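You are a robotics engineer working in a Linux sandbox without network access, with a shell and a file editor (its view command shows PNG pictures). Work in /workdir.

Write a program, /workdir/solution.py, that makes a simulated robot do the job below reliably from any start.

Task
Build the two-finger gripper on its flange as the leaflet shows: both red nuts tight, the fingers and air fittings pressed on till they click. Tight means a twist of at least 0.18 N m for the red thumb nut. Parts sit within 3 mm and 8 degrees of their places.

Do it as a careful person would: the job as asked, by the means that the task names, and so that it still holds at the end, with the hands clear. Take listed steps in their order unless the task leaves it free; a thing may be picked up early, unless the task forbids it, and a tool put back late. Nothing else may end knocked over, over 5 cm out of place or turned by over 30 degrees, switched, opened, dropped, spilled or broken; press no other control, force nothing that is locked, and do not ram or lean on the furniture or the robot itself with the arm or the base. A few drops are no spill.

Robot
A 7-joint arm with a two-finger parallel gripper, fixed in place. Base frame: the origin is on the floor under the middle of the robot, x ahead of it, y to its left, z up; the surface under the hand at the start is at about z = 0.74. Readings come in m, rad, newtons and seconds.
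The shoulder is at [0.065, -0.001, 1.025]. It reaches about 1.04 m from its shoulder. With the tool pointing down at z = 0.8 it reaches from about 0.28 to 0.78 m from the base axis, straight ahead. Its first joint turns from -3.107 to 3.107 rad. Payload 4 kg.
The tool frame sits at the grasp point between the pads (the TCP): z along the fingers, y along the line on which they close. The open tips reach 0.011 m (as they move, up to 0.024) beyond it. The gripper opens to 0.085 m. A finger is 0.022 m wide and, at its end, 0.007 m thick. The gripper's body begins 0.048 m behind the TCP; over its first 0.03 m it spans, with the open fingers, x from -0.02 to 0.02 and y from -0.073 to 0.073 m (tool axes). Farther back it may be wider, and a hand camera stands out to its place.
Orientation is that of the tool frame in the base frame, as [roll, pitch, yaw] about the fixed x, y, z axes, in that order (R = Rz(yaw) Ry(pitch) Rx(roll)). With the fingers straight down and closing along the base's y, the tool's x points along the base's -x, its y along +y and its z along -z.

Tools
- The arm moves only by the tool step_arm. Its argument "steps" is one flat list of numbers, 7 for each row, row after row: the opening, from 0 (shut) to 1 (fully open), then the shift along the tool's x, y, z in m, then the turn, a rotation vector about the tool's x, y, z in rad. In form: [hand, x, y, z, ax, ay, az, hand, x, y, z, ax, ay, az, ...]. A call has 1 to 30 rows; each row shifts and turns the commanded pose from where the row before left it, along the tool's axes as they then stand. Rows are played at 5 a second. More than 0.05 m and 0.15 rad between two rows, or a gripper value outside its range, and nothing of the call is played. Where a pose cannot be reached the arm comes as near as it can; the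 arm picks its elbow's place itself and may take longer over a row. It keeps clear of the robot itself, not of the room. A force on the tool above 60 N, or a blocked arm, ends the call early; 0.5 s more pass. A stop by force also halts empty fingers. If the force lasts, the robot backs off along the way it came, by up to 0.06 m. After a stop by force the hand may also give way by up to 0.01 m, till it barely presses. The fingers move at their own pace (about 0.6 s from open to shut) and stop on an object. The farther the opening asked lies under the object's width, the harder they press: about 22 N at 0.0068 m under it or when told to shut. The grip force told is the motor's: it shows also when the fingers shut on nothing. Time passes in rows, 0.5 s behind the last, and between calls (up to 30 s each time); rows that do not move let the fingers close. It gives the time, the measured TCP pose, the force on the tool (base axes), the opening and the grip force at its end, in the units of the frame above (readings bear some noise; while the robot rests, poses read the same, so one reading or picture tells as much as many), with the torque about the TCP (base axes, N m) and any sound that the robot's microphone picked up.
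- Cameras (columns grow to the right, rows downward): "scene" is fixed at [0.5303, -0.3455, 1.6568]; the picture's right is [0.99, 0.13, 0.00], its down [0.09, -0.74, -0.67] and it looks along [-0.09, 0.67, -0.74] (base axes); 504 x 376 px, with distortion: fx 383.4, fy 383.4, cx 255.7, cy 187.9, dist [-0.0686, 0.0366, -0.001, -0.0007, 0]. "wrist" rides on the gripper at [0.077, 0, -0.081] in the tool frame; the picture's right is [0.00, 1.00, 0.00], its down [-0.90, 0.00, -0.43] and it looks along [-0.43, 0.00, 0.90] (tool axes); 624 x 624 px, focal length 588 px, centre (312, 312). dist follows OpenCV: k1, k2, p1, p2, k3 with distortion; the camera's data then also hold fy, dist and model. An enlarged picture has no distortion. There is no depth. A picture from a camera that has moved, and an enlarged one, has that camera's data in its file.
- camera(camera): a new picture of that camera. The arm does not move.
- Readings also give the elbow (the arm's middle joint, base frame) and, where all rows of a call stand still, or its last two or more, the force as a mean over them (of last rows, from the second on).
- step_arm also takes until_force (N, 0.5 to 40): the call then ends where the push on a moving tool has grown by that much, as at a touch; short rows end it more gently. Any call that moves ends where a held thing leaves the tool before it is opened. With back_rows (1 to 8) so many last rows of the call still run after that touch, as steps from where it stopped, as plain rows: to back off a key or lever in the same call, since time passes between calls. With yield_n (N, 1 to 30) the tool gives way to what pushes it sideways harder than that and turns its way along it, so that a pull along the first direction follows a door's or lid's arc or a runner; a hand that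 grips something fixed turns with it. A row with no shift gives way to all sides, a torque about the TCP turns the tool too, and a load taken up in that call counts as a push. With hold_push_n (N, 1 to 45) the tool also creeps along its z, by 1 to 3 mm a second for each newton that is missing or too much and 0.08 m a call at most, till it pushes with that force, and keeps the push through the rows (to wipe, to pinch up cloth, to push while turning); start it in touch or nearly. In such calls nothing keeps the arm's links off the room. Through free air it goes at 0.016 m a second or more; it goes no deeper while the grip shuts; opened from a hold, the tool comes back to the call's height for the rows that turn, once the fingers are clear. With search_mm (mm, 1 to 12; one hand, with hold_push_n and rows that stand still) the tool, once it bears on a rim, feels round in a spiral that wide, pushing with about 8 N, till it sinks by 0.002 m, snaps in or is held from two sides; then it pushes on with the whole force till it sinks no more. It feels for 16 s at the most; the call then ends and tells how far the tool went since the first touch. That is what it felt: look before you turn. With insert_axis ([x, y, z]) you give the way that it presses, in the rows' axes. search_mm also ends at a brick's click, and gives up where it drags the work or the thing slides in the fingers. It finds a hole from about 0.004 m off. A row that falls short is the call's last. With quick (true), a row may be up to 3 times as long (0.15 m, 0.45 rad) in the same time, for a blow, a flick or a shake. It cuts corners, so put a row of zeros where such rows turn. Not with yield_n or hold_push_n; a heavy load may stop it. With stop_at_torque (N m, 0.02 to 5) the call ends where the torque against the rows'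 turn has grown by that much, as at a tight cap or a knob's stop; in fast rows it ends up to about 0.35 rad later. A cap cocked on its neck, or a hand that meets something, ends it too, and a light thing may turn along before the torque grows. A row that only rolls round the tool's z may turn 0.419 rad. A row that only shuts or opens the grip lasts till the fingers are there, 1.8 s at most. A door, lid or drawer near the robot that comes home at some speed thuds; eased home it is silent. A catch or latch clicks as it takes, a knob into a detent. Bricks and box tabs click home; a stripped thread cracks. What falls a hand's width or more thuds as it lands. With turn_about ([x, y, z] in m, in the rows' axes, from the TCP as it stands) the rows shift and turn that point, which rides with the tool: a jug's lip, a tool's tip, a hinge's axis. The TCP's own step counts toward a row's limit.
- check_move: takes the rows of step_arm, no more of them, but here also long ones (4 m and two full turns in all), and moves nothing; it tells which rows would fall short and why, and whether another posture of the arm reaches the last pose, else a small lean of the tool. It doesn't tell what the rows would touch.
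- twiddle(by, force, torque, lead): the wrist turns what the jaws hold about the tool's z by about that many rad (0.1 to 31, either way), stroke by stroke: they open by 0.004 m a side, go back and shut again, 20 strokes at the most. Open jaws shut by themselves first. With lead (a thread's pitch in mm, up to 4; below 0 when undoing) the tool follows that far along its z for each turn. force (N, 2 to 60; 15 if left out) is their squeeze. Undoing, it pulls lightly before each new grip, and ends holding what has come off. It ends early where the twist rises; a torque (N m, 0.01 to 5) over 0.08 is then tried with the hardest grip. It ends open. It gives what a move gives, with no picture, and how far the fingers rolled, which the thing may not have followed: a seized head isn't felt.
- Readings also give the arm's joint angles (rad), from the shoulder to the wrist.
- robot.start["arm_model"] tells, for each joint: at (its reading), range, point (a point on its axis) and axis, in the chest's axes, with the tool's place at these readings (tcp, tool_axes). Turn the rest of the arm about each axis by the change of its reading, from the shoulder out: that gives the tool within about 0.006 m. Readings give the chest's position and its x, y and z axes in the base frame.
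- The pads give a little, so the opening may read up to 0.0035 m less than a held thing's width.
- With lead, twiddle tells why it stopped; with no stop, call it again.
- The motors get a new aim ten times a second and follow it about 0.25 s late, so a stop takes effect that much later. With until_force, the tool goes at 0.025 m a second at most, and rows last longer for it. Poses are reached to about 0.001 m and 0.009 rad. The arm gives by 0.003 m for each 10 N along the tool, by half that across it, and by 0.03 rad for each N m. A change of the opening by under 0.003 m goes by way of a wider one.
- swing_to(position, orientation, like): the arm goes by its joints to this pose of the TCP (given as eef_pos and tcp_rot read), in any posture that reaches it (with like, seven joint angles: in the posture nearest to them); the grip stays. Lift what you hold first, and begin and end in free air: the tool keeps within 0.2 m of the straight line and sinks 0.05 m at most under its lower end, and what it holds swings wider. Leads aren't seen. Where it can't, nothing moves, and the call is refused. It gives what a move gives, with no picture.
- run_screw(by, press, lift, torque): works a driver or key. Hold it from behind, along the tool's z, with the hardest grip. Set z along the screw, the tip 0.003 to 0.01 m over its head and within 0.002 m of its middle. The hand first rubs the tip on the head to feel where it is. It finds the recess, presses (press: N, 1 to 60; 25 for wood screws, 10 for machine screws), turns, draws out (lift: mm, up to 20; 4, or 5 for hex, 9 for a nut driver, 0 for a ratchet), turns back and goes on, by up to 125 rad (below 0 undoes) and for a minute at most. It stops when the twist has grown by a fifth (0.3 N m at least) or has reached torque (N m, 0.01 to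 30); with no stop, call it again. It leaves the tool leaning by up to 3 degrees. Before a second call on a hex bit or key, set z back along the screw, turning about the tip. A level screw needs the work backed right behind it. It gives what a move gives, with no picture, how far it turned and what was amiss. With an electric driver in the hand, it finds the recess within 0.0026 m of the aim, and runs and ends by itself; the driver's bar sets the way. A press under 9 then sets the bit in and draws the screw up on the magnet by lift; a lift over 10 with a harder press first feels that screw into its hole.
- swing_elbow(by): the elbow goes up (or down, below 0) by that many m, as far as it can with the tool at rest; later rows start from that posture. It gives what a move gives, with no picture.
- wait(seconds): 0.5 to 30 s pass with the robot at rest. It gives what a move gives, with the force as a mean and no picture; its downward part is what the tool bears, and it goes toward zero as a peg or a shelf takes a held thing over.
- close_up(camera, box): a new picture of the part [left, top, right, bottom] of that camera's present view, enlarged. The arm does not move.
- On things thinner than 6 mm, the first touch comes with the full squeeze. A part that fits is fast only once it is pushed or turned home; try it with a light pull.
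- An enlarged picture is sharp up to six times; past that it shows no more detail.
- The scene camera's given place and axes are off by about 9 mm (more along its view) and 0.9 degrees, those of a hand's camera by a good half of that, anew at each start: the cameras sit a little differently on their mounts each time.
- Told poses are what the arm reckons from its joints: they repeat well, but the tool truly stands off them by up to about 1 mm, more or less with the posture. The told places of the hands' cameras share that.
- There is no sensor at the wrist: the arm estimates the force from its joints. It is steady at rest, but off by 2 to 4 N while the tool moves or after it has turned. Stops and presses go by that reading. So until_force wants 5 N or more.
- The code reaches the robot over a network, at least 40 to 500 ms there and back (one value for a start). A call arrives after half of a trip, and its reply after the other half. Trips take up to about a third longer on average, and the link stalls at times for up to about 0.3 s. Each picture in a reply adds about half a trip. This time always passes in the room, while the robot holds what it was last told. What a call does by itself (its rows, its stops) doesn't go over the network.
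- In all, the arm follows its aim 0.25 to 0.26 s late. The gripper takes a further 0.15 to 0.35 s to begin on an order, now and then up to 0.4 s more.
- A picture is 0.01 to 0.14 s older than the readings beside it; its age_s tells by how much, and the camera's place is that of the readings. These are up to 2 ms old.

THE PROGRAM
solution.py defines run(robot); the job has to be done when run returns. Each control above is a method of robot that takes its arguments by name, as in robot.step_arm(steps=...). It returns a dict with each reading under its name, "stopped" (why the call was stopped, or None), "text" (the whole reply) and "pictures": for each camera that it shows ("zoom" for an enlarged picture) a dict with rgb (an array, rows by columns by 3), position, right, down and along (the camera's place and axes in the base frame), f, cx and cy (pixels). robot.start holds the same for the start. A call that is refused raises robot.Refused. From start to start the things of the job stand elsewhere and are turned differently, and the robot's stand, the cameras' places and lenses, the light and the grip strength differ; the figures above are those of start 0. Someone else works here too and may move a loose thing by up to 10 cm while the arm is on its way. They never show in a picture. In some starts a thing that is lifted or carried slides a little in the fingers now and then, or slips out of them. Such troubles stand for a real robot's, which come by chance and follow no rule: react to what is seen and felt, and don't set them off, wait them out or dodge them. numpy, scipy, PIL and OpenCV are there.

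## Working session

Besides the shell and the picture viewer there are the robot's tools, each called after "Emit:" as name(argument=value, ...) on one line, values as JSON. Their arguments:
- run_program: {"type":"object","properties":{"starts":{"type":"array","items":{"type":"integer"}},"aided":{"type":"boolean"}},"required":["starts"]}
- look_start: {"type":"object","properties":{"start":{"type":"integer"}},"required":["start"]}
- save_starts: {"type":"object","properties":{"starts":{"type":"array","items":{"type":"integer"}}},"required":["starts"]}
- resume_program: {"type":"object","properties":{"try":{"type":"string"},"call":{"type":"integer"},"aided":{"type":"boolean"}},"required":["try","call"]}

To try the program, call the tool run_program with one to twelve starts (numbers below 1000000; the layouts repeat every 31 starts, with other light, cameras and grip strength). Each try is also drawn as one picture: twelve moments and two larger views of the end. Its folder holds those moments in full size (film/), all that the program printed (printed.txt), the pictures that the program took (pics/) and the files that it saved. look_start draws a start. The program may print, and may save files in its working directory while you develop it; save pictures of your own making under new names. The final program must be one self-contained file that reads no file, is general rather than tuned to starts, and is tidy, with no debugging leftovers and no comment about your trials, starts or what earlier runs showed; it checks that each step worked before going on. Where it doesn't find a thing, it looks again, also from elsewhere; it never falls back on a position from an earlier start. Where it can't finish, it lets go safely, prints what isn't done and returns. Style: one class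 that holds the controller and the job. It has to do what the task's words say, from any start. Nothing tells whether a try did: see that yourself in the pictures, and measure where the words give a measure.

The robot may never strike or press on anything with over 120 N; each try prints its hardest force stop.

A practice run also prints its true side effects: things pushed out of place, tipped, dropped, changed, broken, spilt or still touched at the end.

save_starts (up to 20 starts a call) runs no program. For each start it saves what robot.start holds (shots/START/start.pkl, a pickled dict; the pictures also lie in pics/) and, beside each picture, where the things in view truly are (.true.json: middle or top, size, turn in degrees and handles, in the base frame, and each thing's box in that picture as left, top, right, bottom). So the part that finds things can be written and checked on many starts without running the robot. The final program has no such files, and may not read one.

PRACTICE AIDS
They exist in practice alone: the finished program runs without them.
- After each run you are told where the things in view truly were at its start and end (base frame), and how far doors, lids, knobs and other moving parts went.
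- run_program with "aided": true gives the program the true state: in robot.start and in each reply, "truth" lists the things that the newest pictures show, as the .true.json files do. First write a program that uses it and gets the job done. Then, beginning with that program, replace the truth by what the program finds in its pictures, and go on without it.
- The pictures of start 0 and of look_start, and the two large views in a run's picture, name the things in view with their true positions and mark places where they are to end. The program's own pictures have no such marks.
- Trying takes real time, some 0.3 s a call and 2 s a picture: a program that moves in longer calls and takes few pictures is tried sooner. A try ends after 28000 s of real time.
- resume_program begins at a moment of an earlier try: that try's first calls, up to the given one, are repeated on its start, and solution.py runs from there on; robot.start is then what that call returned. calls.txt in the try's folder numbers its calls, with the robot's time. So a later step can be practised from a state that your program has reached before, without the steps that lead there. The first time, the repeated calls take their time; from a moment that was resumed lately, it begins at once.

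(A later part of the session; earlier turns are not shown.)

View /tmp/m.png

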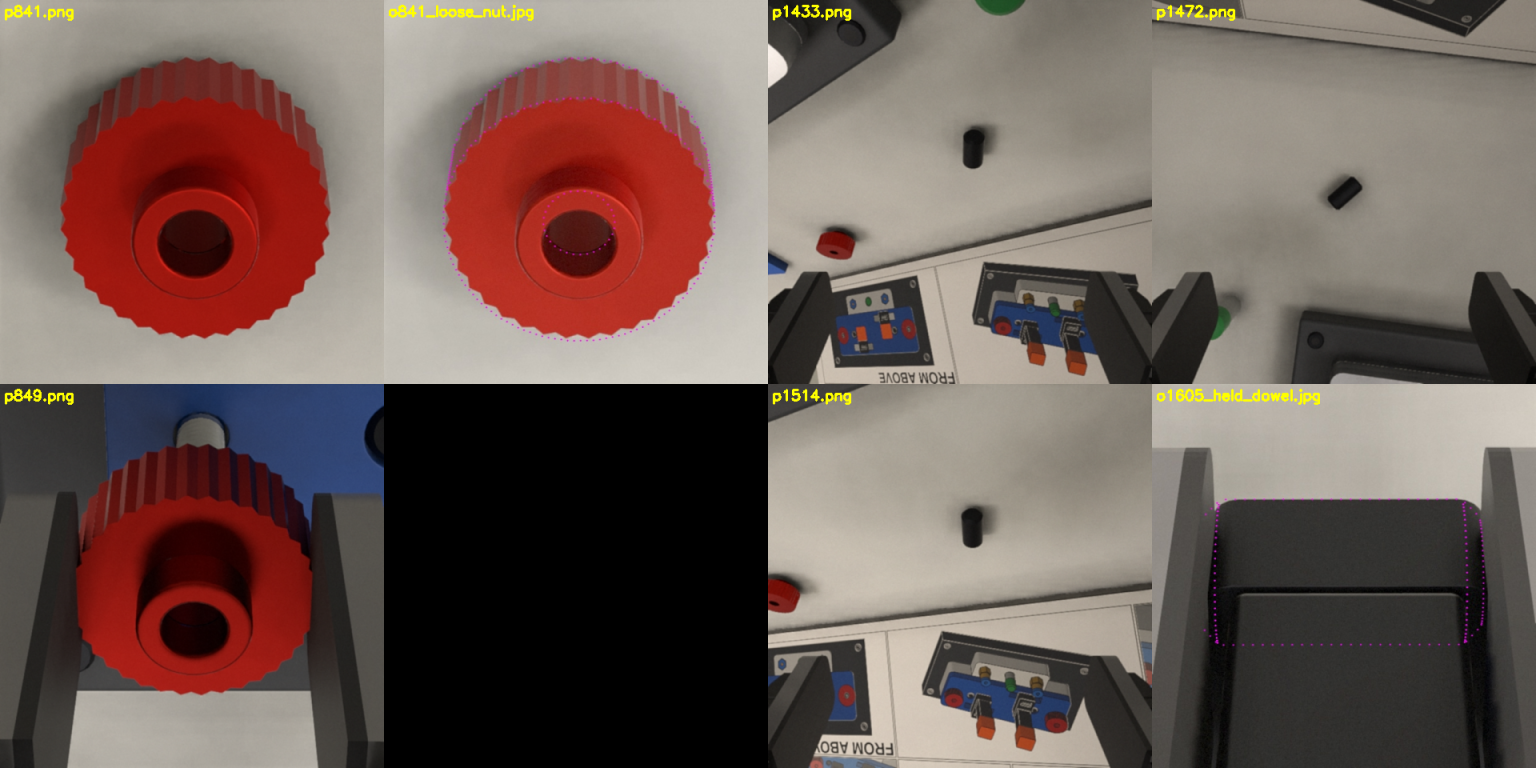

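```bash
cd /workdir/dev; ls -la; wc -l *.py; cat build.sh
```

```text
total 158956
drwxr-xr-x 2 agent agent      4096 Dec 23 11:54 .
drwxr-xr-x 8 agent agent      4096 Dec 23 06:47 ..
-rw-r--r-- 1 agent agent      1941 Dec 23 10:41 a_head.py
-rw-r--r-- 1 agent agent      5966 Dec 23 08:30 b_solid.py
-rwxr-xr-x 1 agent agent       272 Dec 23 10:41 build.sh
-rw-r--r-- 1 agent agent      7455 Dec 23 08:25 c_models.py
-rw-r--r-- 1 agent agent     12474 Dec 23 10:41 d2_find.py
-rw-r--r-- 1 agent agent      9705 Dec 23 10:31 d2_find_v2.py
-rw-r--r-- 1 agent agent      9513 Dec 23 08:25 d_vision.py
-rw-r--r-- 1 agent agent     42893 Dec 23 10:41 e_job.py
-rw-r--r-- 1 agent agent     15086 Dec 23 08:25 e_job_old.py
-rw-r--r-- 1 agent agent     35735 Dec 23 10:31 e_job_v2.py
-rw-r--r-- 1 agent agent       332 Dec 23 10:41 ed.py
-rw-r--r-- 1 agent agent       648 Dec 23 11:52 jt.py
-rw-r--r-- 1 agent agent      2668 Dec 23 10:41 ld.py
-rwxr-xr-x 1 agent agent       444 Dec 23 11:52 lg.sh
-rw-r--r-- 1 agent agent      1403 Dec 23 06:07 lib0.py
-rw-r--r-- 1 agent agent       112 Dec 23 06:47 m.py
-rw-r--r-- 1 agent agent       406 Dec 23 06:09 mont.py
-rw-r--r-- 1 agent agent 162450081 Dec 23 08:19 obs.pkl
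-rw-r--r-- 1 agent agent       410 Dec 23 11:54 ov.py
-rw-r--r-- 1 agent agent      8512 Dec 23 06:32 pm.py
-rw-r--r-- 1 agent agent       927 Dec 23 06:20 rect.py
-rw-r--r-- 1 agent agent      1536 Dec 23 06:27 t1.py
-rw-r--r-- 1 agent agent      1355 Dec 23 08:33 t10.py
-rw-r--r-- 1 agent agent       398 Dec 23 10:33 t11.py
-rw-r--r-- 1 agent agent       878 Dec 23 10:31 t12.py
-rw-r--r-- 1 agent agent      1633 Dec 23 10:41 t13.py
-rw-r--r-- 1 agent agent      1349 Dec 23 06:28 t2.py
-rw-r--r-- 1 agent agent      1693 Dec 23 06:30 t3.py
-rw-r--r-- 1 agent agent      1155 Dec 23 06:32 t4.py
-rw-r--r-- 1 agent agent      1201 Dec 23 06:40 t5.py
-rw-r--r-- 1 agent agent      1094 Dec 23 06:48 t6.py
-rw-r--r-- 1 agent agent      1629 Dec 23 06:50 t7.py
-rw-r--r-- 1 agent agent      1108 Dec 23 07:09 t8.py
-rw-r--r-- 1 agent agent      2452 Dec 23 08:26 t9.py
-rw-r--r-- 1 agent agent      7839 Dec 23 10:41 z_dev.py
-rw-r--r-- 1 agent agent       160 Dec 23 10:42 z_drop1.py
-rw-r--r-- 1 agent agent      1899 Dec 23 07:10 z_exp1.py
-rw-r--r-- 1 agent agent       910 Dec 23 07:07 z_exp2.py
-rw-r--r-- 1 agent agent      1953 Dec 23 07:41 z_exp3.py
-rw-r--r-- 1 agent agent      1216 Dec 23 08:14 z_exp3h.py
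-rw-r--r-- 1 agent agent      1139 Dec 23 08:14 z_exp4.py
-rw-r--r-- 1 agent agent      1095 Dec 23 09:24 z_exp5.py
    78 a_head.py
   107 b_solid.py
   139 c_models.py
   233 d2_find.py
   178 d2_find_v2.py
   181 d_vision.py
   772 e_job.py
   299 e_job_old.py
   660 e_job_v2.py
     5 ed.py
     8 jt.py
    54 ld.py
    32 lib0.py
     3 m.py
     9 mont.py
     5 ov.py
   131 pm.py
    14 rect.py
    26 t1.py
    24 t10.py
     6 t11.py
    12 t12.py
    25 t13.py
    24 t2.py
    31 t3.py
    21 t4.py
    19 t5.py
    18 t6.py
    23 t7.py
    16 t8.py
    31 t9.py
   113 z_dev.py
     3 z_drop1.py
    33 z_exp1.py
    19 z_exp2.py
    40 z_exp3.py
    25 z_exp3h.py
    20 z_exp4.py
    17 z_exp5.py
  3454 total
#!/bin/bash
# build.sh [dev tails...]; without tails the DEV lines are stripped
cd /workdir/dev; cat a_head.py b_solid.py c_models.py d_vision.py d2_find.py e_job.py "$@" > ../solution.py
[ $# = 0 ] && sed -i '/# DEV$/d' ../solution.py
python -m py_compile ../solution.py
```

```bash
cd /workdir/dev; sed -n 1,420p e_job.py
```

```text
# ---------------------------------------------------------------- the job

def kind(colours, period, every=180, *pinches, drop=0.0):
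    """A kind of thing: its colours, the turn in degrees after which it looks the same, and how it is held.

    A pinch is the point between the fingertips, the line on which they close and the width there;
    it repeats every so many degrees. The part is let go drop mm above its seat.
    """
    return Record(colours=colours.split(), period=period, every=every, pinches=pinches, drop=drop)


X, Y, Z = np.eye(3)
PARTS = {
    "block": kind("brass", 180),
    "housing": kind("steel", 360, 180, ((0, -39.7, 14), Y, 32.5)),
    "cover": kind("blue", 180, 180, *[((x, 0, 6.2), Y, 58) for x in (0, 15, -15, 30, -30)]),
    "nut": kind("red", 15, 15, ((0, 0, 11), Y, 25.4), ((0, 0, 7.4), Z, 14.8)),
    "tip": kind("orange", 90, 90, ((0, 0, 11), Y, 20), ((0, 0, 9), Z, 17.9)),
    "pinion": kind("brass", 30, 30, ((0, 0, 10.5), apply(pose(yaw=15 * DEG), Y), 26.5), ((0, 0, 5.6), Z, 11.2), drop=6.3),
    "sensor": kind("green", 15, 15, ((0, 0, 28.5), Y, 13), ((0, 0, 17), Z, 34)),
    "fitting": kind("blue brass", 60, 15, ((0, 0, 15.5), Y, 15.5), ((0, 0, 14.5), Z, 28.9)),
    "finger": kind("black", 360, 90, ((0, 0, 27), Y, 15.9), ((0, 0, 24.5), Z, 49)),
    "dowel": kind("black", 15, 15, ((0, 0, 15.5), Y, 10), ((0, 0, 9.8), Z, 19.5), drop=1.6),
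    "rack": kind("steel", 360, 180, ((20, 0, 18), Y, 8), ((0, 0, 6.5), X, 60), ((-10, 0, 5.6), Z, 11.2)),
}
SNAPPING = "finger", "fitting"


def step_of(name, x, y, z, yaw, entry, host=None):
    """A step of the leaflet: the seat on the flange, how far above it the part first meets
    the others, and the earlier step whose part it has to match."""
    return Record(name=name, seat=pose(x, y, z, yaw * DEG), entry=entry, host=host)


LEAFLET = [
    step_of("housing", 0, 0, 0, 0, 34),
    step_of("pinion", 0, 0, 5.9, 0, 11.7),
    step_of("rack", 6, 18.8, 5.9, 0, 11.7, host=1),
    step_of("rack", -6, -18.8, 5.9, 180, 11.7, host=1),
    step_of("dowel", 42, 0, 5.6, 0, 12),
    step_of("dowel", -42, 0, 5.6, 0, 12),
    step_of("cover", 0, 0, 17.6, 0, 17.8),
    step_of("nut", 68, 0, 25.1, 0, 8.9),
    step_of("nut", -68, 0, 25.1, 0, 8.9),
    step_of("finger", 26, 0, 26.4, 0, 9, host=2),
    step_of("finger", -26, 0, 26.4, 180, 9, host=3),
    step_of("tip", 26, 0, 63.7, 0, 11.7, host=9),
    step_of("tip", -26, 0, 63.7, 0, 11.7, host=10),
    step_of("fitting", 34, -43, 9.7, 90, 7.9),
    step_of("fitting", -34, -43, 9.7, 90, 7.9),
    step_of("sensor", 0, -43, 5.6, 0, 12),
]

# The points, in the flange's axes, that the hand camera looks at to see the whole work area.
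SURVEY = [(0, 90), (-160, 90), (-320, 90), (-320, -90), (-160, -90), (0, -90), (170, -90), (340, -90), (340, 90), (170, 90)]
PITCH_RADIUS = 12.0
RACK_PLAY = 0.35


def likeliest_offset(misses):
    """Where a seat most likely is, relative to where it was seen, given the offsets that have missed it."""
    grid = np.mgrid[-20:21, -20:21].reshape(2, -1).T / 10
    chance = np.exp(-np.square(grid).sum(1) / (2 * 0.7 ** 2))
    for miss in misses:
        chance *= 1 - 0.9 * np.exp(-np.square(grid - miss).sum(1) / (2 * 0.45 ** 2))
    return grid[chance.argmax()]


class Builder:
    """Controls the arm and does the job."""

    def __init__(self, robot):
        self.robot = robot
        pieces = shapes()
        pieces["covered"] = pieces["housing"] + [(low + 17.6 * UP, high + 17.6 * UP, colour)
                                                 for low, high, colour in pieces["cover"]]
        self.models = {name: solid(some) for name, some in pieces.items()}
        self.rests = {name: resting_poses(self.models[name], PARTS[name].period) for name in PARTS}
        self.read(robot.start)
        self.aim, self.gap = self.hand, 85.0
        self.camera = inverse(self.hand) @ told_camera(robot.start["pictures"]["wrist"])
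        self.base = self.table = self.held = None
        self.built, self.loose, self.furniture = [], [], np.zeros((0, 3))
        self.goal, self.shunned, self.fast = self.hand, [], False

    # ----- moving

    def read(self, reply):
        self.reply = reply
        self.hand = frame(Rotation.from_euler("xyz", reply["tcp_rot"]).as_matrix(), np.array(reply["eef_pos"]) * 1000)
        self.width = reply["finger_gap"] * 1000
        if "snap" in str(reply.get("heard")) or "pop" in str(reply.get("heard")):
            self.fast = str(reply["heard"]).rfind("snap") > str(reply["heard"]).rfind("pop")

    def play(self, poses, **options):
        """Takes the hand through the poses, a row for each. True if it ended at a touch that was asked for."""
        self.goal = poses[-1]
        for first in range(0, len(poses), 30):
            path, rows = [self.aim] + poses[first:first + 30], []
            for before, after in zip(path, path[1:]):
                step = inverse(before) @ after
                rows += [self.gap / 85, *step[:3, 3] / 1000, *turn_between(np.eye(4), step)]
            self.read(self.robot.step_arm(steps=[float(v) for v in rows], **options))
            stop = self.reply["stopped"]
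            if stop and "as was asked" not in stop:
                self.aim = self.hand
                raise RuntimeError(stop)
            self.aim = path[-1] if not stop else min(
                (blend(a, b, t) for a, b in zip(path, path[1:]) for t in np.linspace(0, 1, 6)),
                key=lambda p: np.linalg.norm(p[:3, 3] - self.hand[:3, 3]))
            if self.held and self.width < self.held.width / 2:
                raise RuntimeError("it slipped out of the fingers")
            if stop:
                return True
        return False

    def move(self, *goals, stride=40.0):
        """Moves through free air in straight lines, and comes to rest."""
        poses = [self.aim]
        for goal in goals:
            poses += path_between(poses[-1], goal, stride)
        self.play(poses[1:] + poses[-1:] * 2)
        short = np.linalg.norm(self.hand[:3, 3] - self.aim[:3, 3]) + 50 * np.linalg.norm(turn_between(self.hand, self.aim))
        self.aim = blend(self.aim, self.hand, 1.0 if short > 3 else 0.8)
        if short > 12:
            raise RuntimeError("the arm fell short of a pose")

    def feel(self, goal, stride=1.0, force=8.0):
        """Moves towards the goal until the push has grown by force. True if it has."""
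        return self.play(path_between(self.aim, goal, stride), until_force=force)

    def grip(self, gap):
        self.gap = float(np.clip(gap, 0, 85))
        self.play([self.aim])

    def unwind(self):
        """Turns the wrist back to the middle of its range."""
        self.play([self.aim @ pose(yaw=angle) for angle in np.linspace(0, self.reply["joint angles"][6], 10)[1:]])

    def spare_elbow(self, goal):
        """Swings the elbow, where need be, so that it stays clear of the mast on the robot's stand."""
        joints = np.array(self.reply["joint angles"])
        swivel = joints[2] - np.array([0, 0.26 * (attitude(goal)[1] - attitude(self.aim)[1])])
        limit = 1.3 * (62 * DEG - max(azimuth(self.aim[:3, 3]), azimuth(goal[:3, 3])))
        change = min(max(0, -80 * DEG - swivel.min()), limit - swivel.max())
        if abs(change) > 3 * DEG:
            joints[[0, 2]] += (change + np.sign(change) * 5 * DEG) / 0.6
            try:
                self.read(self.robot.swing_to(position=(self.aim[:3, 3] / 1000).tolist(), like=joints.tolist(),
                                              orientation=Rotation.from_matrix(self.aim[:3, :3]).as_euler("xyz").tolist()))
            except self.robot.Refused:
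                self.read(self.robot.swing_elbow(by=0.03))

    def outline(self, gap):
        """Boxes round the hand and what it holds."""
        if not self.held:
            return hand_boxes(gap)
        corners = apply(self.held.place, self.models[self.held.name].hull)
        return np.vstack([hand_boxes(self.held.width), np.r_[corners.min(0), corners.max(0)]])

    def travel(self, goal):
        """Goes up, across above everything that stands on the table, and down to the goal."""
        boxes, points = self.outline(self.gap), self.obstacles()
        hanging = max(-(boxes.reshape(-1, 2, 3) * end[2, :3]).min(1).sum(1).min() for end in (self.aim, goal))
        for height in TABLE + hanging + np.arange(60, 300, 15):
            up, over = (raised(end, max(0, height - end[2, 3])) for end in (self.aim, goal))
            if all(clearance(hand, boxes, points) > 10 for hand in path_between(up, over, 15)):
                break
        if np.linalg.norm(goal[:2, 3] - self.aim[:2, 3]) < 15 and np.linalg.norm(turn_between(self.aim, goal)) < 0.15:
            return self.move(goal, stride=20)
        self.move(up, stride=25)
        self.spare_elbow(goal)
        self.move(over, goal)

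    def clear_above(self, hand, least=60):
        """The first pose, at least so far above this one, in which the open hand is well clear."""
        points = self.obstacles()
        return raised(hand, next((by for by in range(least, 150, 10)
                                  if clearance(raised(hand, by), hand_boxes(85), points) > 8), 150))

    # ----- looking

    def look(self):
        view = view_of(self.robot.camera(camera="wrist")["pictures"]["wrist"], self.hand @ self.camera)
        view.fingers = [(solid(pads(self.width) + links(self.width), spacing=30), self.hand)]
        return view

    def closer(self, view, points):
        """The view and, if the points fill little of it, an enlarged picture of them."""
        pixels = np.clip(project(view, points), 0, 623)
        half = int(max(np.ptp(pixels, axis=0).max() / 2 + 16, 52))
        if half > 240:
            return [view]
        u, v = np.clip((pixels.min(0) + pixels.max(0)) / 2, half, 624 - half).astype(int).tolist()
        reply = self.robot.close_up(camera="wrist", box=[u - half, v - half, u + half, v + half])
        zoom = view_of(reply["pictures"]["zoom"], view.camera)
        zoom.fingers = view.fingers
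        return [view, zoom]

    def look_at(self, target, distance=400.0):
        """A view of the target from above, and from a distance that keeps the hand over the leaflet."""
        hands = []
        for tilt in *range(25, 70, 5), 20, 15, 10:
            hand = leaning_out(target, tilt * DEG)
            hand = pose(*target - apply(hand @ self.camera, distance * UP)) @ hand
            hands.append(raised(hand, max(0, TABLE + distance - 110 - hand[2, 3])))
        self.gap = 85.0
        self.travel(min(hands, key=strain))
        return self.look()

    def calibrate(self, view):
        """Finds how the camera truly sits on the hand, from where it sees the pads. True if that is clear."""
        model, spread, view.fingers = solid(pads(self.width)), (5, 5, 5, DEG, DEG, DEG), []
        tries = search(model, [pose(*depth * view.camera[:3, 2]) @ self.hand for depth in range(-30, 31, 3)],
                       view, 15, 0.7, level=False)
        best = max((fit(model, place, [view], spread=spread) for place in tries), key=lambda r: r.score)
        corners = apply(best.place, model.hull)
        zooms = [self.closer(view, corners[side * model.hull[:, 1] > 0])[-1] for side in (1, -1)]
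        best = fit(model, best.place, [view] + zooms, spread=spread)
        if best.score > 0.7:
            self.camera = inverse(best.place) @ view.camera
        return best.score > 0.7

    def find_flange(self):
        """Finds the flange roughly, in the scene picture or else from the hand, then closely."""
        picture = self.robot.close_up(camera="scene", box=[0, 0, 504, 376])["pictures"]["zoom"]
        for angle in None, 40, 0, 80, -40:
            view = view_of(picture, told_camera(picture)) if angle is None else self.look_at(
                apply(pose(yaw=angle * DEG), (600, 0, TABLE)), 550)
            contrast, rough = spot_flange(view)
            if contrast < 0.5 or not any(self.calibrate(self.look_at(apply(rough, (x, 90, -16)))) for x in (0, 120, -120)):
                continue
            views = [self.look_at(apply(rough, (x, y, -16))) for x, y in ((-40, -60), (60, 40))]
            found = recognise(self.models["flange"], [rough @ pose(yaw=a * DEG) for a in range(-8, 9, 2)], views, 40)
            if found.score > 0.6:
                self.base = found.place
                return
        raise RuntimeError("the flange was not found")

    def lying_at(self, name, spot, views, others, rests):
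        """For each of the resting poses, the best fit of a part that lies so near the spot."""
        model = self.models[name]
        return [recognise(model, all_round(spot, rest, PARTS[name].period, 6 if model.radius > 50 else 10),
                          views, 10 + model.radius / 3, others) for rest in rests]

    def is_known(self, name, place):
        model = self.models[name]
        return any(body is model and np.linalg.norm(apply(at, model.middle) - apply(place, model.middle)) < model.radius / 2
                   for body, at in self.things())

    def survey(self, round_=0):
        """Looks over the table for the parts. Later rounds look from elsewhere, and allow for a fallen part."""
        shift = 45 * np.array([np.cos(2.4 * round_), np.sin(2.4 * round_)]) * (round_ > 0)
        views = [self.look_at(apply(self.base, (*shift + spot, -16))) for spot in SURVEY]
        self.table, self.loose, missing = chart(views, self.base), [], 0
        needed = [step.name for step in LEAFLET[len(self.built):]] + ["block"]
        for name, about in PARTS.items():
            model, wanted, known = self.models[name], needed.count(name), self.things()
            fallen = round_ > 0 and name == needed[0]
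            spots = likely_spots(self.table, about.colours, model.radius, known)[:wanted + 6 + round_] if wanted else []
            found = [best_of(self.lying_at(name, (*spot[:2], TABLE), views, known, self.rests[name][:9 if fallen else 1]))
                     for spot in spots]
            for result in sorted(found, key=lambda result: -result.score):
                if wanted and result.score > 0.6 and not self.is_known(name, result.place):
                    wanted -= 1
                    self.loose.append(Record(name=name, place=on_table(model, result.place), propped=False))
                    self.seen(name, result)  # DEV
            missing += wanted * fallen
        self.free = self.table.top & ~taken(self.table, self.things())
        self.furniture = furniture(self.table, self.things())
        if missing:
            self.find_propped(LEAFLET[len(self.built)], views, round_)

    def look_round(self, spot, round_=0):
        """Three close views of a spot, from different sides."""
        return [self.look_at(apply(pose(*spot, round_ + k * 120 * DEG), (50, 0, 0)), 230) for k in range(3)]

    def find_propped(self, step, views, round_):
        """Looks for a part that has fallen on or against the assembly or another thing, or into its seat."""
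        model, period, known = self.models[step.name], PARTS[step.name].period, self.things()
        downs = [-rest[2, :3] for rest in self.rests[step.name]]
        downs = distinct(downs + list(unit(np.random.default_rng(round_).normal(size=(600, 3)))), period)
        found = []
        for spot in [*odd_spots(self.table, views, known, model.radius)[:3], apply(self.base @ step.seat, model.middle)]:
            views = self.look_round(spot, round_)
            places = [place for down in downs for place in all_round(spot, lying(model, down), period, 15)]
            places = [pose(*spot - apply(place, model.middle)) @ place for place in places]
            results = [recognise(model, [raised(place, depth) for place in places], views, 10 + model.radius / 3, known, True)
                       for depth in (-8, 0, 8)]
            found += [result for result in results if not self.is_known(step.name, result.place)]
            self.note("propped " + step.name, best_of(results), model, views, pose(*spot))  # DEV
            if found and best_of(found).score > 0.75:
                break
        if found and best_of(found).score > 0.55:
            self.loose.append(Record(name=step.name, place=best_of(found).place, propped=True))

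    def assembly(self, but=None):
        if self.base is None:
            return []
        return [(self.models["flange"], self.base)] + [(self.models[part.name], self.base @ part.place)
                                                       for part in self.built if part is not but]

    def things(self, but=None):
        return self.assembly() + [(self.models[part.name], part.place) for part in self.loose if part is not but]

    def obstacles(self, near=None, but=None):
        points = np.vstack([self.furniture] + [apply(place, model.dots) for model, place in self.things(but)])
        return points if near is None else points[np.linalg.norm(points[:, :2] - near[:2], axis=1) < 200]

    def refit_base(self, view, others=()):
        """Fits the big parts of the assembly, which tell best where it is."""
        names = [part.name for part in self.built]
        model = self.models["covered" if "cover" in names else "housing" if names else "flange"]
        small = [thing for thing, name in zip(self.assembly()[1:], names) if name not in ("housing", "cover")]
        result = fit(model, self.base, [view], [*others, *small], slack=2, most=900,
                     spread=(0.7, 0.7, 0.3, 0.1 * DEG, 0.1 * DEG, 0.3 * DEG))
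        self.note("base", result, model, [view], self.base)  # DEV
        if result.score > 0.5:
            self.base = result.place

    def refit_built(self, part, views, others=(), spread=(0.5, 0.5, 2, DEG, DEG, 3 * DEG)):
        """Fits a part of the assembly; the pose that results is in the flange's axes."""
        spread = np.array(spread) * [1, 1, 1, 1, 1, 1 if PARTS[part.name].period > 15 else 0.01]
        result = fit(self.models[part.name], self.base @ part.place, views, [*others, *self.assembly(part)],
                     spread=spread, axes=self.base[:3, :3])
        self.note("built " + part.name, result, self.models[part.name], views, self.base @ part.place, self.base[:3, :3])  # DEV
        result.place = inverse(self.base) @ result.place
        return result

    # ----- planning

    def awkward(self, hand, gap, points):
        """How hard a pose of the hand among the points is; infinite if it cannot be taken."""
        if hand[2, 2] > -0.45 or lowest(hand, gap)[1] < TABLE + 5 or strain(hand) or strain(raised(hand, 60)):
            return np.inf
        room = clearance(hand, hand_boxes(gap), points)
        failures = sum(np.linalg.norm(hand[:2, 3] - other[:2, 3]) < 25 and np.abs(hand - other)[:3, :3].max() < 0.2
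                       for other in self.shunned)
        return max(0, 4 - room) ** 2 + abs(attitude(hand)[1]) / 4 + 8 * failures if room > -0.5 else np.inf

    def holds(self, part, shifts):
        """The ways to take a part where it lies, the easiest first. place is the part's pose in the hand."""
        model, about = self.models[part.name], PARTS[part.name]
        near, own = self.obstacles(part.place[:3, 3], part), apply(part.place, model.dots)
        floor, found = own[:, 2].min(), []
        for rank, (point, line, width) in enumerate(about.pinches):
            lines = [line, -line] if line[2] else [apply(pose(yaw=a * DEG), line) for a in range(0, 360, about.every)]
            for closing, pitch, shift in product(lines @ part.place[:3, :3].T, range(-60, 61, 15), shifts):
                bank = np.arcsin(np.clip(closing[2], -1, 1))
                if abs(bank) > 40 * DEG:
                    continue
                hand = (pose(*apply(part.place, point), azimuth(closing) - np.pi / 2) @ turn(bank * X) @ pose(shift)
                        @ turn(pitch * DEG * Y) @ pose(z=tip_reach(width) - 5) @ DOWN)
                lift = max(0, floor + 1.2 - lowest(hand, width)[0])
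                hand = raised(hand, lift)
                for gap, narrow in ((width + 10, 0), (width + 5, 2)) if lift * abs(closing[2]) < 1.5 else ():
                    cost = self.awkward(hand, gap, near) + narrow + rank + abs(pitch) / 5 + abs(bank / DEG) + abs(shift)
                    if cost < np.inf and clearance(hand, hand_boxes(gap), own) > 0:
                        found.append(Record(name=part.name, place=inverse(hand) @ part.place, point=point,
                                            width=width, gap=gap, cost=cost))
        return sorted(found, key=lambda hold: hold.cost)

    def seating_cost(self, hold, seat, entry, points):
        """How hard it is to put a part that is held so into the seat, with a free view of it."""
        hand = self.base @ raised(seat, PARTS[hold.name].drop) @ inverse(hold.place)
        lean = np.arccos(np.clip(-hold.place[2, 2], -1, 1)) / DEG
        if lean > 50 or hold.name == "nut" and (lean > 4 or np.hypot(*apply(hold.place, hold.point)[:2]) > 2):
            return np.inf
        cost = self.awkward(hand, hold.width + 5, points)
        if cost < np.inf:
            eye, hull = raised(hand @ self.camera, entry + 12)[:3, 3], self.models[hold.name].hull[::8]
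            sight = apply(self.base @ raised(seat, entry + 12), hull) - eye
            cost += 6 * sum((cast(body, at, eye, unit(sight))[0] < np.linalg.norm(sight, axis=1)).mean()
                            for body, at in self.assembly()[8:])
        return cost

    def plan_seating(self, holds, step):
        """The best of the holds for a step, with the seat turned to suit it, or None."""
        points, costs, best = self.obstacles(apply(self.base, step.seat[:3, 3])), {}, Record(cost=np.inf)
        for hold in takewhile(lambda hold: hold.cost < best.cost, holds):
            for spin in range(0, 360, PARTS[step.name].period):
                seat = step.seat @ pose(yaw=spin * DEG)
                key = tuple(np.round((seat @ inverse(hold.place))[:3] * [20, 20, 20, 1]).flat)
                if key not in costs:
                    costs[key] = self.seating_cost(hold, seat, step.entry, points)
                if hold.cost + costs[key] < best.cost:
                    best = Record(cost=hold.cost + costs[key], hold=hold, seat=seat)
        return best if best.cost < np.inf else None

    def free_spots(self, radius):
        """A few points of the table, the best first, with room round them and in easy reach."""
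        cells, spots = self.table.cells, []
        room = ndimage.distance_transform_edt(self.free & ~footprints(self.table, self.things(), 2)) * CELL
        merit = (np.minimum(room, radius + 55) - 0.02 * np.linalg.norm(cells - self.base[:3, 3], axis=2)
                 - np.maximum(0, np.abs(np.hypot(cells[..., 0], cells[..., 1]) - 630) - 70) / 2)
        for _ in range(4):
            spots.append(cells[np.unravel_index(merit.argmax(), merit.shape)] * [1, 1, 0] + TABLE * UP)
            merit[np.linalg.norm(cells - spots[-1], axis=2) < 60] = -np.inf
        return spots

    def plan_parking(self, holds):
        """The best of the holds to set a part down on free table as upright as it can be, or None.

        A part that has to stay lying gets its top towards the robot, from where it is easiest to stand up.
        """
        name, best = holds[0].name, Record(cost=np.inf)
        rests = sorted(self.rests[name], key=lambda rest: -round(rest[2, 2], 1))
        for rest, spot in product(rests, self.free_spots(self.models[name].radius)):
            points, tried = self.obstacles(spot), set()
            spins = [rest @ pose(yaw=a * DEG) for a in range(0, 360, 360 if rest[2, 2] > 0.99 else PARTS[name].period)]
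            for hold in takewhile(lambda hold: hold.cost < best.cost, holds):
                spun = min(spins, key=lambda spun: (round(abs((spun @ inverse(hold.place))[2, 1]), 1),
                                                    (spun @ inverse(hold.place))[2, 2]))
                key = hold.width, *np.round((spun @ inverse(hold.place))[2] * [20, 20, 20, 1])
                if key in tried or abs((spun @ inverse(hold.place))[2, 1]) > 0.5:
                    continue
                tried.add(key)
                for yaw in range(0, 360, 30):
```

```bash
cd /workdir/dev; sed -n 420,772p e_job.py
```

```text
                for yaw in range(0, 360, 30):
                    place = pose(*spot, yaw * DEG) @ spun
                    cost = (hold.cost + self.awkward(place @ inverse(hold.place), hold.width + 10, points)
                            + 20 * (1 + place[:2, 2] @ unit(spot[:2])))
                    if cost < best.cost:
                        best = Record(cost=cost, hold=hold, seat=None, place=place)
            if best.cost < np.inf:
                return best
        return None

    def plan(self, part, step):
        """How to take a part: straight to its seat, else to a better place on the table; None if neither."""
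        for shifts in (0,), (-7, 7):
            holds = self.holds(part, shifts)
            plan = holds and (part.place[2, 2] > 0.99 and self.plan_seating(holds, step) or self.plan_parking(holds))
            if plan:
                return plan
        return None

    # ----- handling

    def inspect(self, part, view):
        """Updates the pose of a loose part from a close view. True if it lies about as it was thought to."""
        model, before, others = self.models[part.name], part.place, self.things(part)
        middle = apply(before, model.middle)
        spins = [0] if PARTS[part.name].period == 15 and abs(before[2, 2]) > 0.99 else range(-9, 10, 3)
        guesses = [recognise(model, [turned_about(before, middle, spin * DEG * UP) for spin in spins],
                             [view], 12, others, part.propped)]
        if not part.propped:
            guesses += self.lying_at(part.name, (*middle[:2], TABLE), [view], others, self.rests[part.name])
        guesses[0].score += 0.07
        guess = best_of(guesses)
        self.note("guess " + part.name + str([round(float(g.score), 2) for g in guesses]), guess, model, [view], before)  # DEV
        if guess.score < 0.55:
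            raise RuntimeError("it is not where it was seen")
        views = self.closer(view, apply(guess.place, model.hull))
        if part.propped:
            prior, spread = before, (2, 2, 1, 3 * DEG, 3 * DEG, 3 * DEG)
        else:
            prior = on_table(model, guess.place)
            spread = 2, 2, 0.05, 0.02 * DEG, 0.02 * DEG, 3 * DEG if len(spins) > 1 else 1e-4
        found = fit(model, guess.place, views, others, spread=spread, prior=prior)
        self.note("loose " + part.name, found, model, views, before)  # DEV
        if found.score < 0.5:
            raise RuntimeError("it cannot be made out")
        part.place = found.place
        return np.linalg.norm(apply(part.place, model.middle) - middle) < 3 and np.linalg.norm(turn_between(before, part.place)) < 0.1

    def pick(self, part, hold):
        goal = part.place @ inverse(hold.place)
        self.gap = hold.gap
        if np.linalg.norm(goal[:2, 3] - self.aim[:2, 3]) > 15 or np.linalg.norm(turn_between(self.aim, goal)) > 0.15:
            self.travel(self.clear_above(goal))
        self.move(raised(goal, self.aim[2, 3] - goal[2, 3]), raised(goal, 30))
        if self.feel(goal, stride=4, force=10) and self.hand[2, 3] > goal[2, 3] + 2:
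            raise RuntimeError("the fingers met something on their way down")
        self.grip(0)
        if abs(self.width - hold.width) > 2.5:
            raise RuntimeError("the fingers did not close on it")
        shift = apply(inverse(self.hand) @ part.place, hold.point) - apply(hold.place, hold.point)
        hold.place = pose(shift[0], 0, shift[2]) @ hold.place
        self.held = hold
        self.loose = [other for other in self.loose if other is not part]
        self.move(raised(self.aim, 20), stride=10)

    def release(self, room):
        """Opens the fingers by so many mm and withdraws them upwards."""
        width, self.held = self.held.width, None
        self.grip(width + room)
        self.move(raised(self.aim, 20), self.clear_above(self.aim), stride=10)

    def measure(self):
        """Looks how the held part sits in the fingers, where it may have slid. The view, or None if unclear."""
        held, model, view = self.held, self.models[self.held.name], self.look()
        axes, place, others = self.hand[:3, :3], self.hand @ self.held.place, self.assembly()
        corners, pivot = apply(place, model.hull), apply(place, held.point)
        views = self.closer(view, np.vstack([corners + 4 * axes[:, 0], corners - 4 * axes[:, 0]]))
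        spin = DEG if PARTS[held.name].period > 15 else 1e-3
        found = fit(model, place, views, others, spread=(1.5, 0.3, 0.1, 0.5 * DEG, 2 * DEG, spin), axes=axes)
        slid = []
        for depth in -6, -3, 0, 3, 6:
            places = [pose(*depth * view.camera[:3, 2]) @ turned_about(place, pivot, tilt * DEG * axes[:, 1]) for tilt in range(-30, 31, 5)]
            for start in search(model, places, views[-1], 8, 0.5, level=False, keep=1):
                slid.append(fit(model, start, views, others, most=200, spread=(3, 0.5, 3, DEG, 5 * DEG, spin), axes=axes))
        self.note("held " + held.name, found, model, views, place, axes)  # DEV
        best = max(slid, key=lambda r: r.score, default=found)
        if best.score > found.score + 0.1:
            found = best
            self.note("slid " + held.name, found, model, views, place, axes)  # DEV
        if found.score < 0.35:
            return None
        held.place = inverse(self.hand) @ found.place
        return view

    def park(self, plan=None):
        """Sets the held part down on a free spot of the table."""
        self.held.cost, name = 0.0, self.held.name
        plan = plan or self.plan_parking([self.held])
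        if plan:
            place = plan.place
        else:
            place = hand_at(self.free_spots(self.models[name].radius)[0]) @ self.held.place
            place = on_table(self.models[name], place)
        self.travel(raised(place, 30) @ inverse(self.held.place))
        self.measure()
        if self.awkward(place @ inverse(self.held.place), self.held.width + 10, self.obstacles()) == np.inf:
            place = on_table(self.models[name], self.hand @ self.held.place)
        self.move(raised(place, 15) @ inverse(self.held.place), stride=10)
        self.feel(raised(place, -10) @ inverse(self.held.place), force=6)
        self.release(10)
        self.loose.append(Record(name=name, place=place, propped=False))

    def rake(self, part):
        """Draws the nearer end of a part that is out of reach towards the robot, with the shut fingers."""
        model = self.models[part.name]
        dots, middle = apply(part.place, model.dots), apply(part.place, model.middle)
        outward, points = unit(np.r_[middle[:2], 0]), self.obstacles(middle, part)
        across, starts = (dots - middle) @ np.cross(UP, outward), []
        for share, lean in product((0.7, -0.7, 0.4, -0.4, 0), (35, 45, 55)):
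            edge = dots[np.abs(across - share * np.abs(across).max()) < 8]
            behind = edge[(edge @ outward).argmax()] + 18 * outward
            hand = leaning_out(np.r_[behind[:2], TABLE + 6.7], lean * DEG) @ pose(z=5 - tip_reach(0))
            starts.append((self.awkward(hand, 0, points) + lean / 10 + behind @ outward / 2 - 40 * abs(share), hand))
        cost, hand = min(starts, key=lambda start: start[0])
        if cost == np.inf:
            raise RuntimeError("the fingers cannot get at it")
        self.gap = 0.0
        self.travel(raised(hand, 40))
        if self.feel(hand, stride=3) and self.hand[2, 3] > hand[2, 3] + 2:
            raise RuntimeError("the fingers met something on their way down")
        self.feel(pose(*-55 * outward) @ hand, stride=4, force=15)
        self.move(pose(*5 * outward) @ self.aim, pose(*5 * outward) @ raised(self.aim, 60), stride=15)
        self.survey()

    def fetch(self, step):
        """Picks a part up so that it can go into its seat, after standing it up or moving it if need be."""
        for _ in range(12):
            parts = [part for part in self.loose if part.name == step.name]
            if not parts:
                raise RuntimeError("it was not found")
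            plans = [(self.plan(part, step), part) for part in [part for part in parts if part.propped] or parts]
            plan, part = min(plans, key=lambda p: p[0].cost + 50 * (p[0].seat is None) if p[0] else np.inf)
            self.planned(part, plan)  # DEV
            ready = plan and self.clear_above(part.place @ inverse(plan.hold.place))
            if plan and ready[2, 2] < -0.85:
                self.gap = 85.0
                self.travel(ready)
                if not self.inspect(part, self.look()):
                    continue
            elif not self.inspect(part, self.look_at(apply(part.place, self.models[part.name].middle), 200)):
                continue
            if not plan:
                self.rake(part)
                continue
            self.pick(part, plan.hold)
            if plan.seat is not None:
                return plan.seat
            self.park(plan)
        raise RuntimeError("no way was found to take it")

    def refit_host(self, host, view, others=()):
        """Sees where a part that can slide or turn in the housing stands now."""
        views = self.closer(view, apply(self.base @ host.place, self.models[host.name].hull))
        slide, spin = (0.4, 5 * DEG) if host.name == "pinion" else (2, 0.5 * DEG)
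        found = self.refit_built(host, views, others, spread=(slide, 0.4, 0.1, 0.2 * DEG, 0.2 * DEG, spin))
        if found.score > 0.5 and found.count > 40:
            host.place = found.place

    def matched(self, step, seat):
        """The seat, shifted to suit the part that this one meshes with or goes on."""
        if step.host is None:
            return seat
        host = self.built[step.host]
        if host.name == "pinion":
            return seat @ pose(-PITCH_RADIUS * wrap(yaw_of(host.place), 30 * DEG), -RACK_PLAY)
        return pose(*apply(host.place @ inverse(host.seat), seat[:3, 3])[:2] - seat[:2, 3]) @ seat

    def hand_for(self, seat, above=0.0):
        return self.base @ raised(seat, above) @ inverse(self.held.place)

    def height_over(self, seat):
        return apply(inverse(self.base @ seat) @ self.hand @ self.held.place, self.held.point)[2] - self.held.point[2]

    def press_home(self, step, seat):
        """Lowers the held part until it bears, and helps it on where that is safe. True if it went in."""
        drop, snaps = PARTS[step.name].drop, step.name in SNAPPING

        def is_in():
            return self.fast if snaps else self.height_over(seat) < (step.entry - 1.2 if step.name == "nut" else drop + 2)

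        self.fast = False
        self.move(self.hand_for(seat, step.entry + 3), stride=5)
        self.feel(self.hand_for(seat, drop or -2.5))
        if not is_in() and step.name in ("dowel", "fitting", "sensor"):
            self.inserted(step, seat, "spiral", self.height_over(seat))  # DEV
            self.read(self.robot.step_arm(steps=[0.0] * 14, hold_push_n=14 if snaps else 8, search_mm=2.5,
                                          insert_axis=(-self.hand[2, :3]).tolist()))
            self.aim = self.hand
        for force in (12, 18) if step.name not in ("rack", "nut") else ():
            if not is_in() and self.height_over(seat) < step.entry - 1.5:
                self.inserted(step, seat, f"push {force}", self.height_over(seat))  # DEV
                self.feel(self.hand_for(seat, drop or -8), force=force)
        return is_in()

    def insert(self, step, seat):
        """Puts the held part into its seat; after each miss it looks again and aims a little aside."""
        misses = []
        while len(misses) < 12:
            self.travel(self.hand_for(seat, step.entry + 12))
            view, part = self.measure(), [(self.models[step.name], self.hand @ self.held.place)]
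            if not view:
                raise RuntimeError("it cannot be made out between the fingers")
            self.refit_base(view, part)
            if step.host is not None:
                self.refit_host(self.built[step.host], view, part)
            target = self.matched(step, seat)
            if self.seating_cost(self.held, raised(target, 1.5), step.entry, self.obstacles(self.hand[:3, 3])) == np.inf:
                raise RuntimeError("it has slid too far in the fingers")
            aside = likeliest_offset(misses)
            done = self.press_home(step, pose(*aside) @ target)
            self.inserted(step, pose(*aside) @ target, aside, self.height_over(seat))  # DEV
            offset = apply(inverse(self.base) @ self.hand @ self.held.place, self.held.point) - apply(target, self.held.point)
            if done:
                if abs(offset[0] + target[0, 3] - seat[0, 3]) > {"rack": 0.7, "finger": 1.8}.get(step.name, np.inf):
                    self.feel(self.hand_for(seat, 0.7 * (step.name == "rack")), stride=0.7)
                    return seat
                return target
            misses.append(offset[:2])
            self.move(raised(self.aim, step.entry + 5 - self.height_over(seat)), stride=5)
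        raise RuntimeError("it does not go in")

    def tighten(self):
        """Turns the nut down until the twist is well over what counts as tight; else takes it off again."""
        for by in [31] * 12 + [-31] * 12:
            self.read(self.robot.twiddle(by=by, force=15, torque=0.25 if by > 0 else 0.6, lead=float(np.sign(by))))
            self.aim, self.gap, stop = self.hand, self.width, str(self.reply["stopped"])
            self.fast = by > 0 and "torque asked for" in stop
            if self.fast:
                return
            if "nothing" in stop or by < 0 and self.width < self.held.width + 3:
                break
        self.grip(0)
        raise RuntimeError("it does not get tight")

    def is_home(self, name, place, seat):
        """Whether a part at a pose, given in the flange's axes, sits in the seat."""
        model, error = self.models[name], inverse(seat) @ place
        return ((np.abs(apply(error, model.middle) - model.middle) < (2.5, 2.5, 4)).all() and error[2, 2] > np.cos(6 * DEG)
                and abs(wrap(yaw_of(error), PARTS[name].period * DEG)) < 7.6 * DEG)

    def is_seated(self, part, view):
        """Fits a part that was put in, and tells whether it sits in its place."""
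        self.refit_base(view)
        corners = apply(self.base @ raised(part.place, 2), self.models[part.name].hull)
        found = self.refit_built(part, self.closer(view, corners))
        seated = found.score > 0.55 and self.is_home(part.name, found.place, part.seat)
        if seated:
            part.place = found.place
        return seated

    # ----- the steps

    def put_in(self, step):
        """Fetches the part of a step, puts it in, and checks that it sits there."""
        for part in self.loose:
            place = inverse(self.base) @ part.place
            if (part.name == step.name and (self.fast or step.name not in (*SNAPPING, "nut"))
                    and self.is_home(part.name, place, step.seat)):
                self.loose = [other for other in self.loose if other is not part]
                return self.built.append(Record(name=step.name, seat=step.seat, place=place))
        if step.name in ("housing", "finger"):
            view = self.look_at(apply(self.base, (0, 0, 20)), 220)
            self.refit_base(view)
            if step.host is not None:
                self.refit_host(self.built[step.host], view)
        seat = self.fetch(step)
        part = Record(name=step.name, seat=seat, place=self.insert(step, seat))
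        if step.name == "nut":
            self.tighten()
        self.built.append(part)
        self.release(5)
        if step.name == "nut":
            self.unwind()
        self.grip(85)
        if not self.is_seated(part, self.look()) and not any(
                self.is_seated(part, view) for view in self.look_round(apply(self.base, seat[:3, 3]))):
            self.built.pop()
            raise RuntimeError("it does not sit in its place")

    def recover(self):
        """Gets clear after a trouble, and sets down what is still in the hand."""
        if self.held and self.width < self.held.width / 2:
            self.held = None
        if not self.held:
            self.grip(self.width + 6)
        self.move(raised(self.aim, np.clip(TABLE + 200 - self.aim[2, 3], 0, 60)), stride=10)
        if abs(self.reply["joint angles"][6]) > 150 * DEG:
            self.unwind()
        if self.held:
            self.park()

    def do(self, number):
        """Does a step of the leaflet; after a trouble it gets clear, looks again and starts anew."""
        self.fast = False
        for attempt in range(10):
            try:
                if attempt:
                    self.recover()
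                    self.survey(attempt)
                if len(self.built) == number:
                    self.put_in(LEAFLET[number])
                return
            except (RuntimeError, self.robot.Refused) as trouble:
                print(f"Step {number + 1}, {LEAFLET[number].name}: {trouble}")
                self.shunned.append(self.goal)
        raise RuntimeError(f"the {LEAFLET[number].name} could not be fitted")

    def withdraw(self):
        """Lets go of what is held, on the table if that can be done, and takes the hand clear."""
        for _ in range(3):
            with suppress(RuntimeError, self.robot.Refused):
                self.recover()
                return self.move(raised(self.aim, max(0, TABLE + 220 - self.aim[2, 3])))
        with suppress(RuntimeError, self.robot.Refused):
            if self.held:
                self.feel(raised(self.aim, TABLE - self.aim[2, 3]), stride=3)
                self.release(10)

    def review(self):
        """Looks at the finished gripper, and names the outer parts that are not seen in their places."""
        doubtful = [part for part in self.built if part.name not in ("housing", "pinion", "rack", "dowel")]
        for side in (-60, -60), (60, -60), (0, 70):
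            if doubtful:
                view = self.look_at(apply(self.base, (*side, 30)), 260)
                doubtful = [part for part in doubtful if not self.is_seated(part, view)]
        if doubtful:
            print(f"Not seen in place at the end: {', '.join(part.name for part in doubtful)}.")

    def run(self):
        try:
            self.find_flange()
            self.survey()
            for number in range(len(LEAFLET)):
                self.do(number)
            self.review()
        except (RuntimeError, self.robot.Refused) as trouble:
            left = ", ".join(step.name for step in LEAFLET[len(self.built):]) or "none"
            print(f"Stopped: {trouble}. Parts not fitted: {left}.")
        self.withdraw()


def run(robot):
    Builder(robot).run()
```

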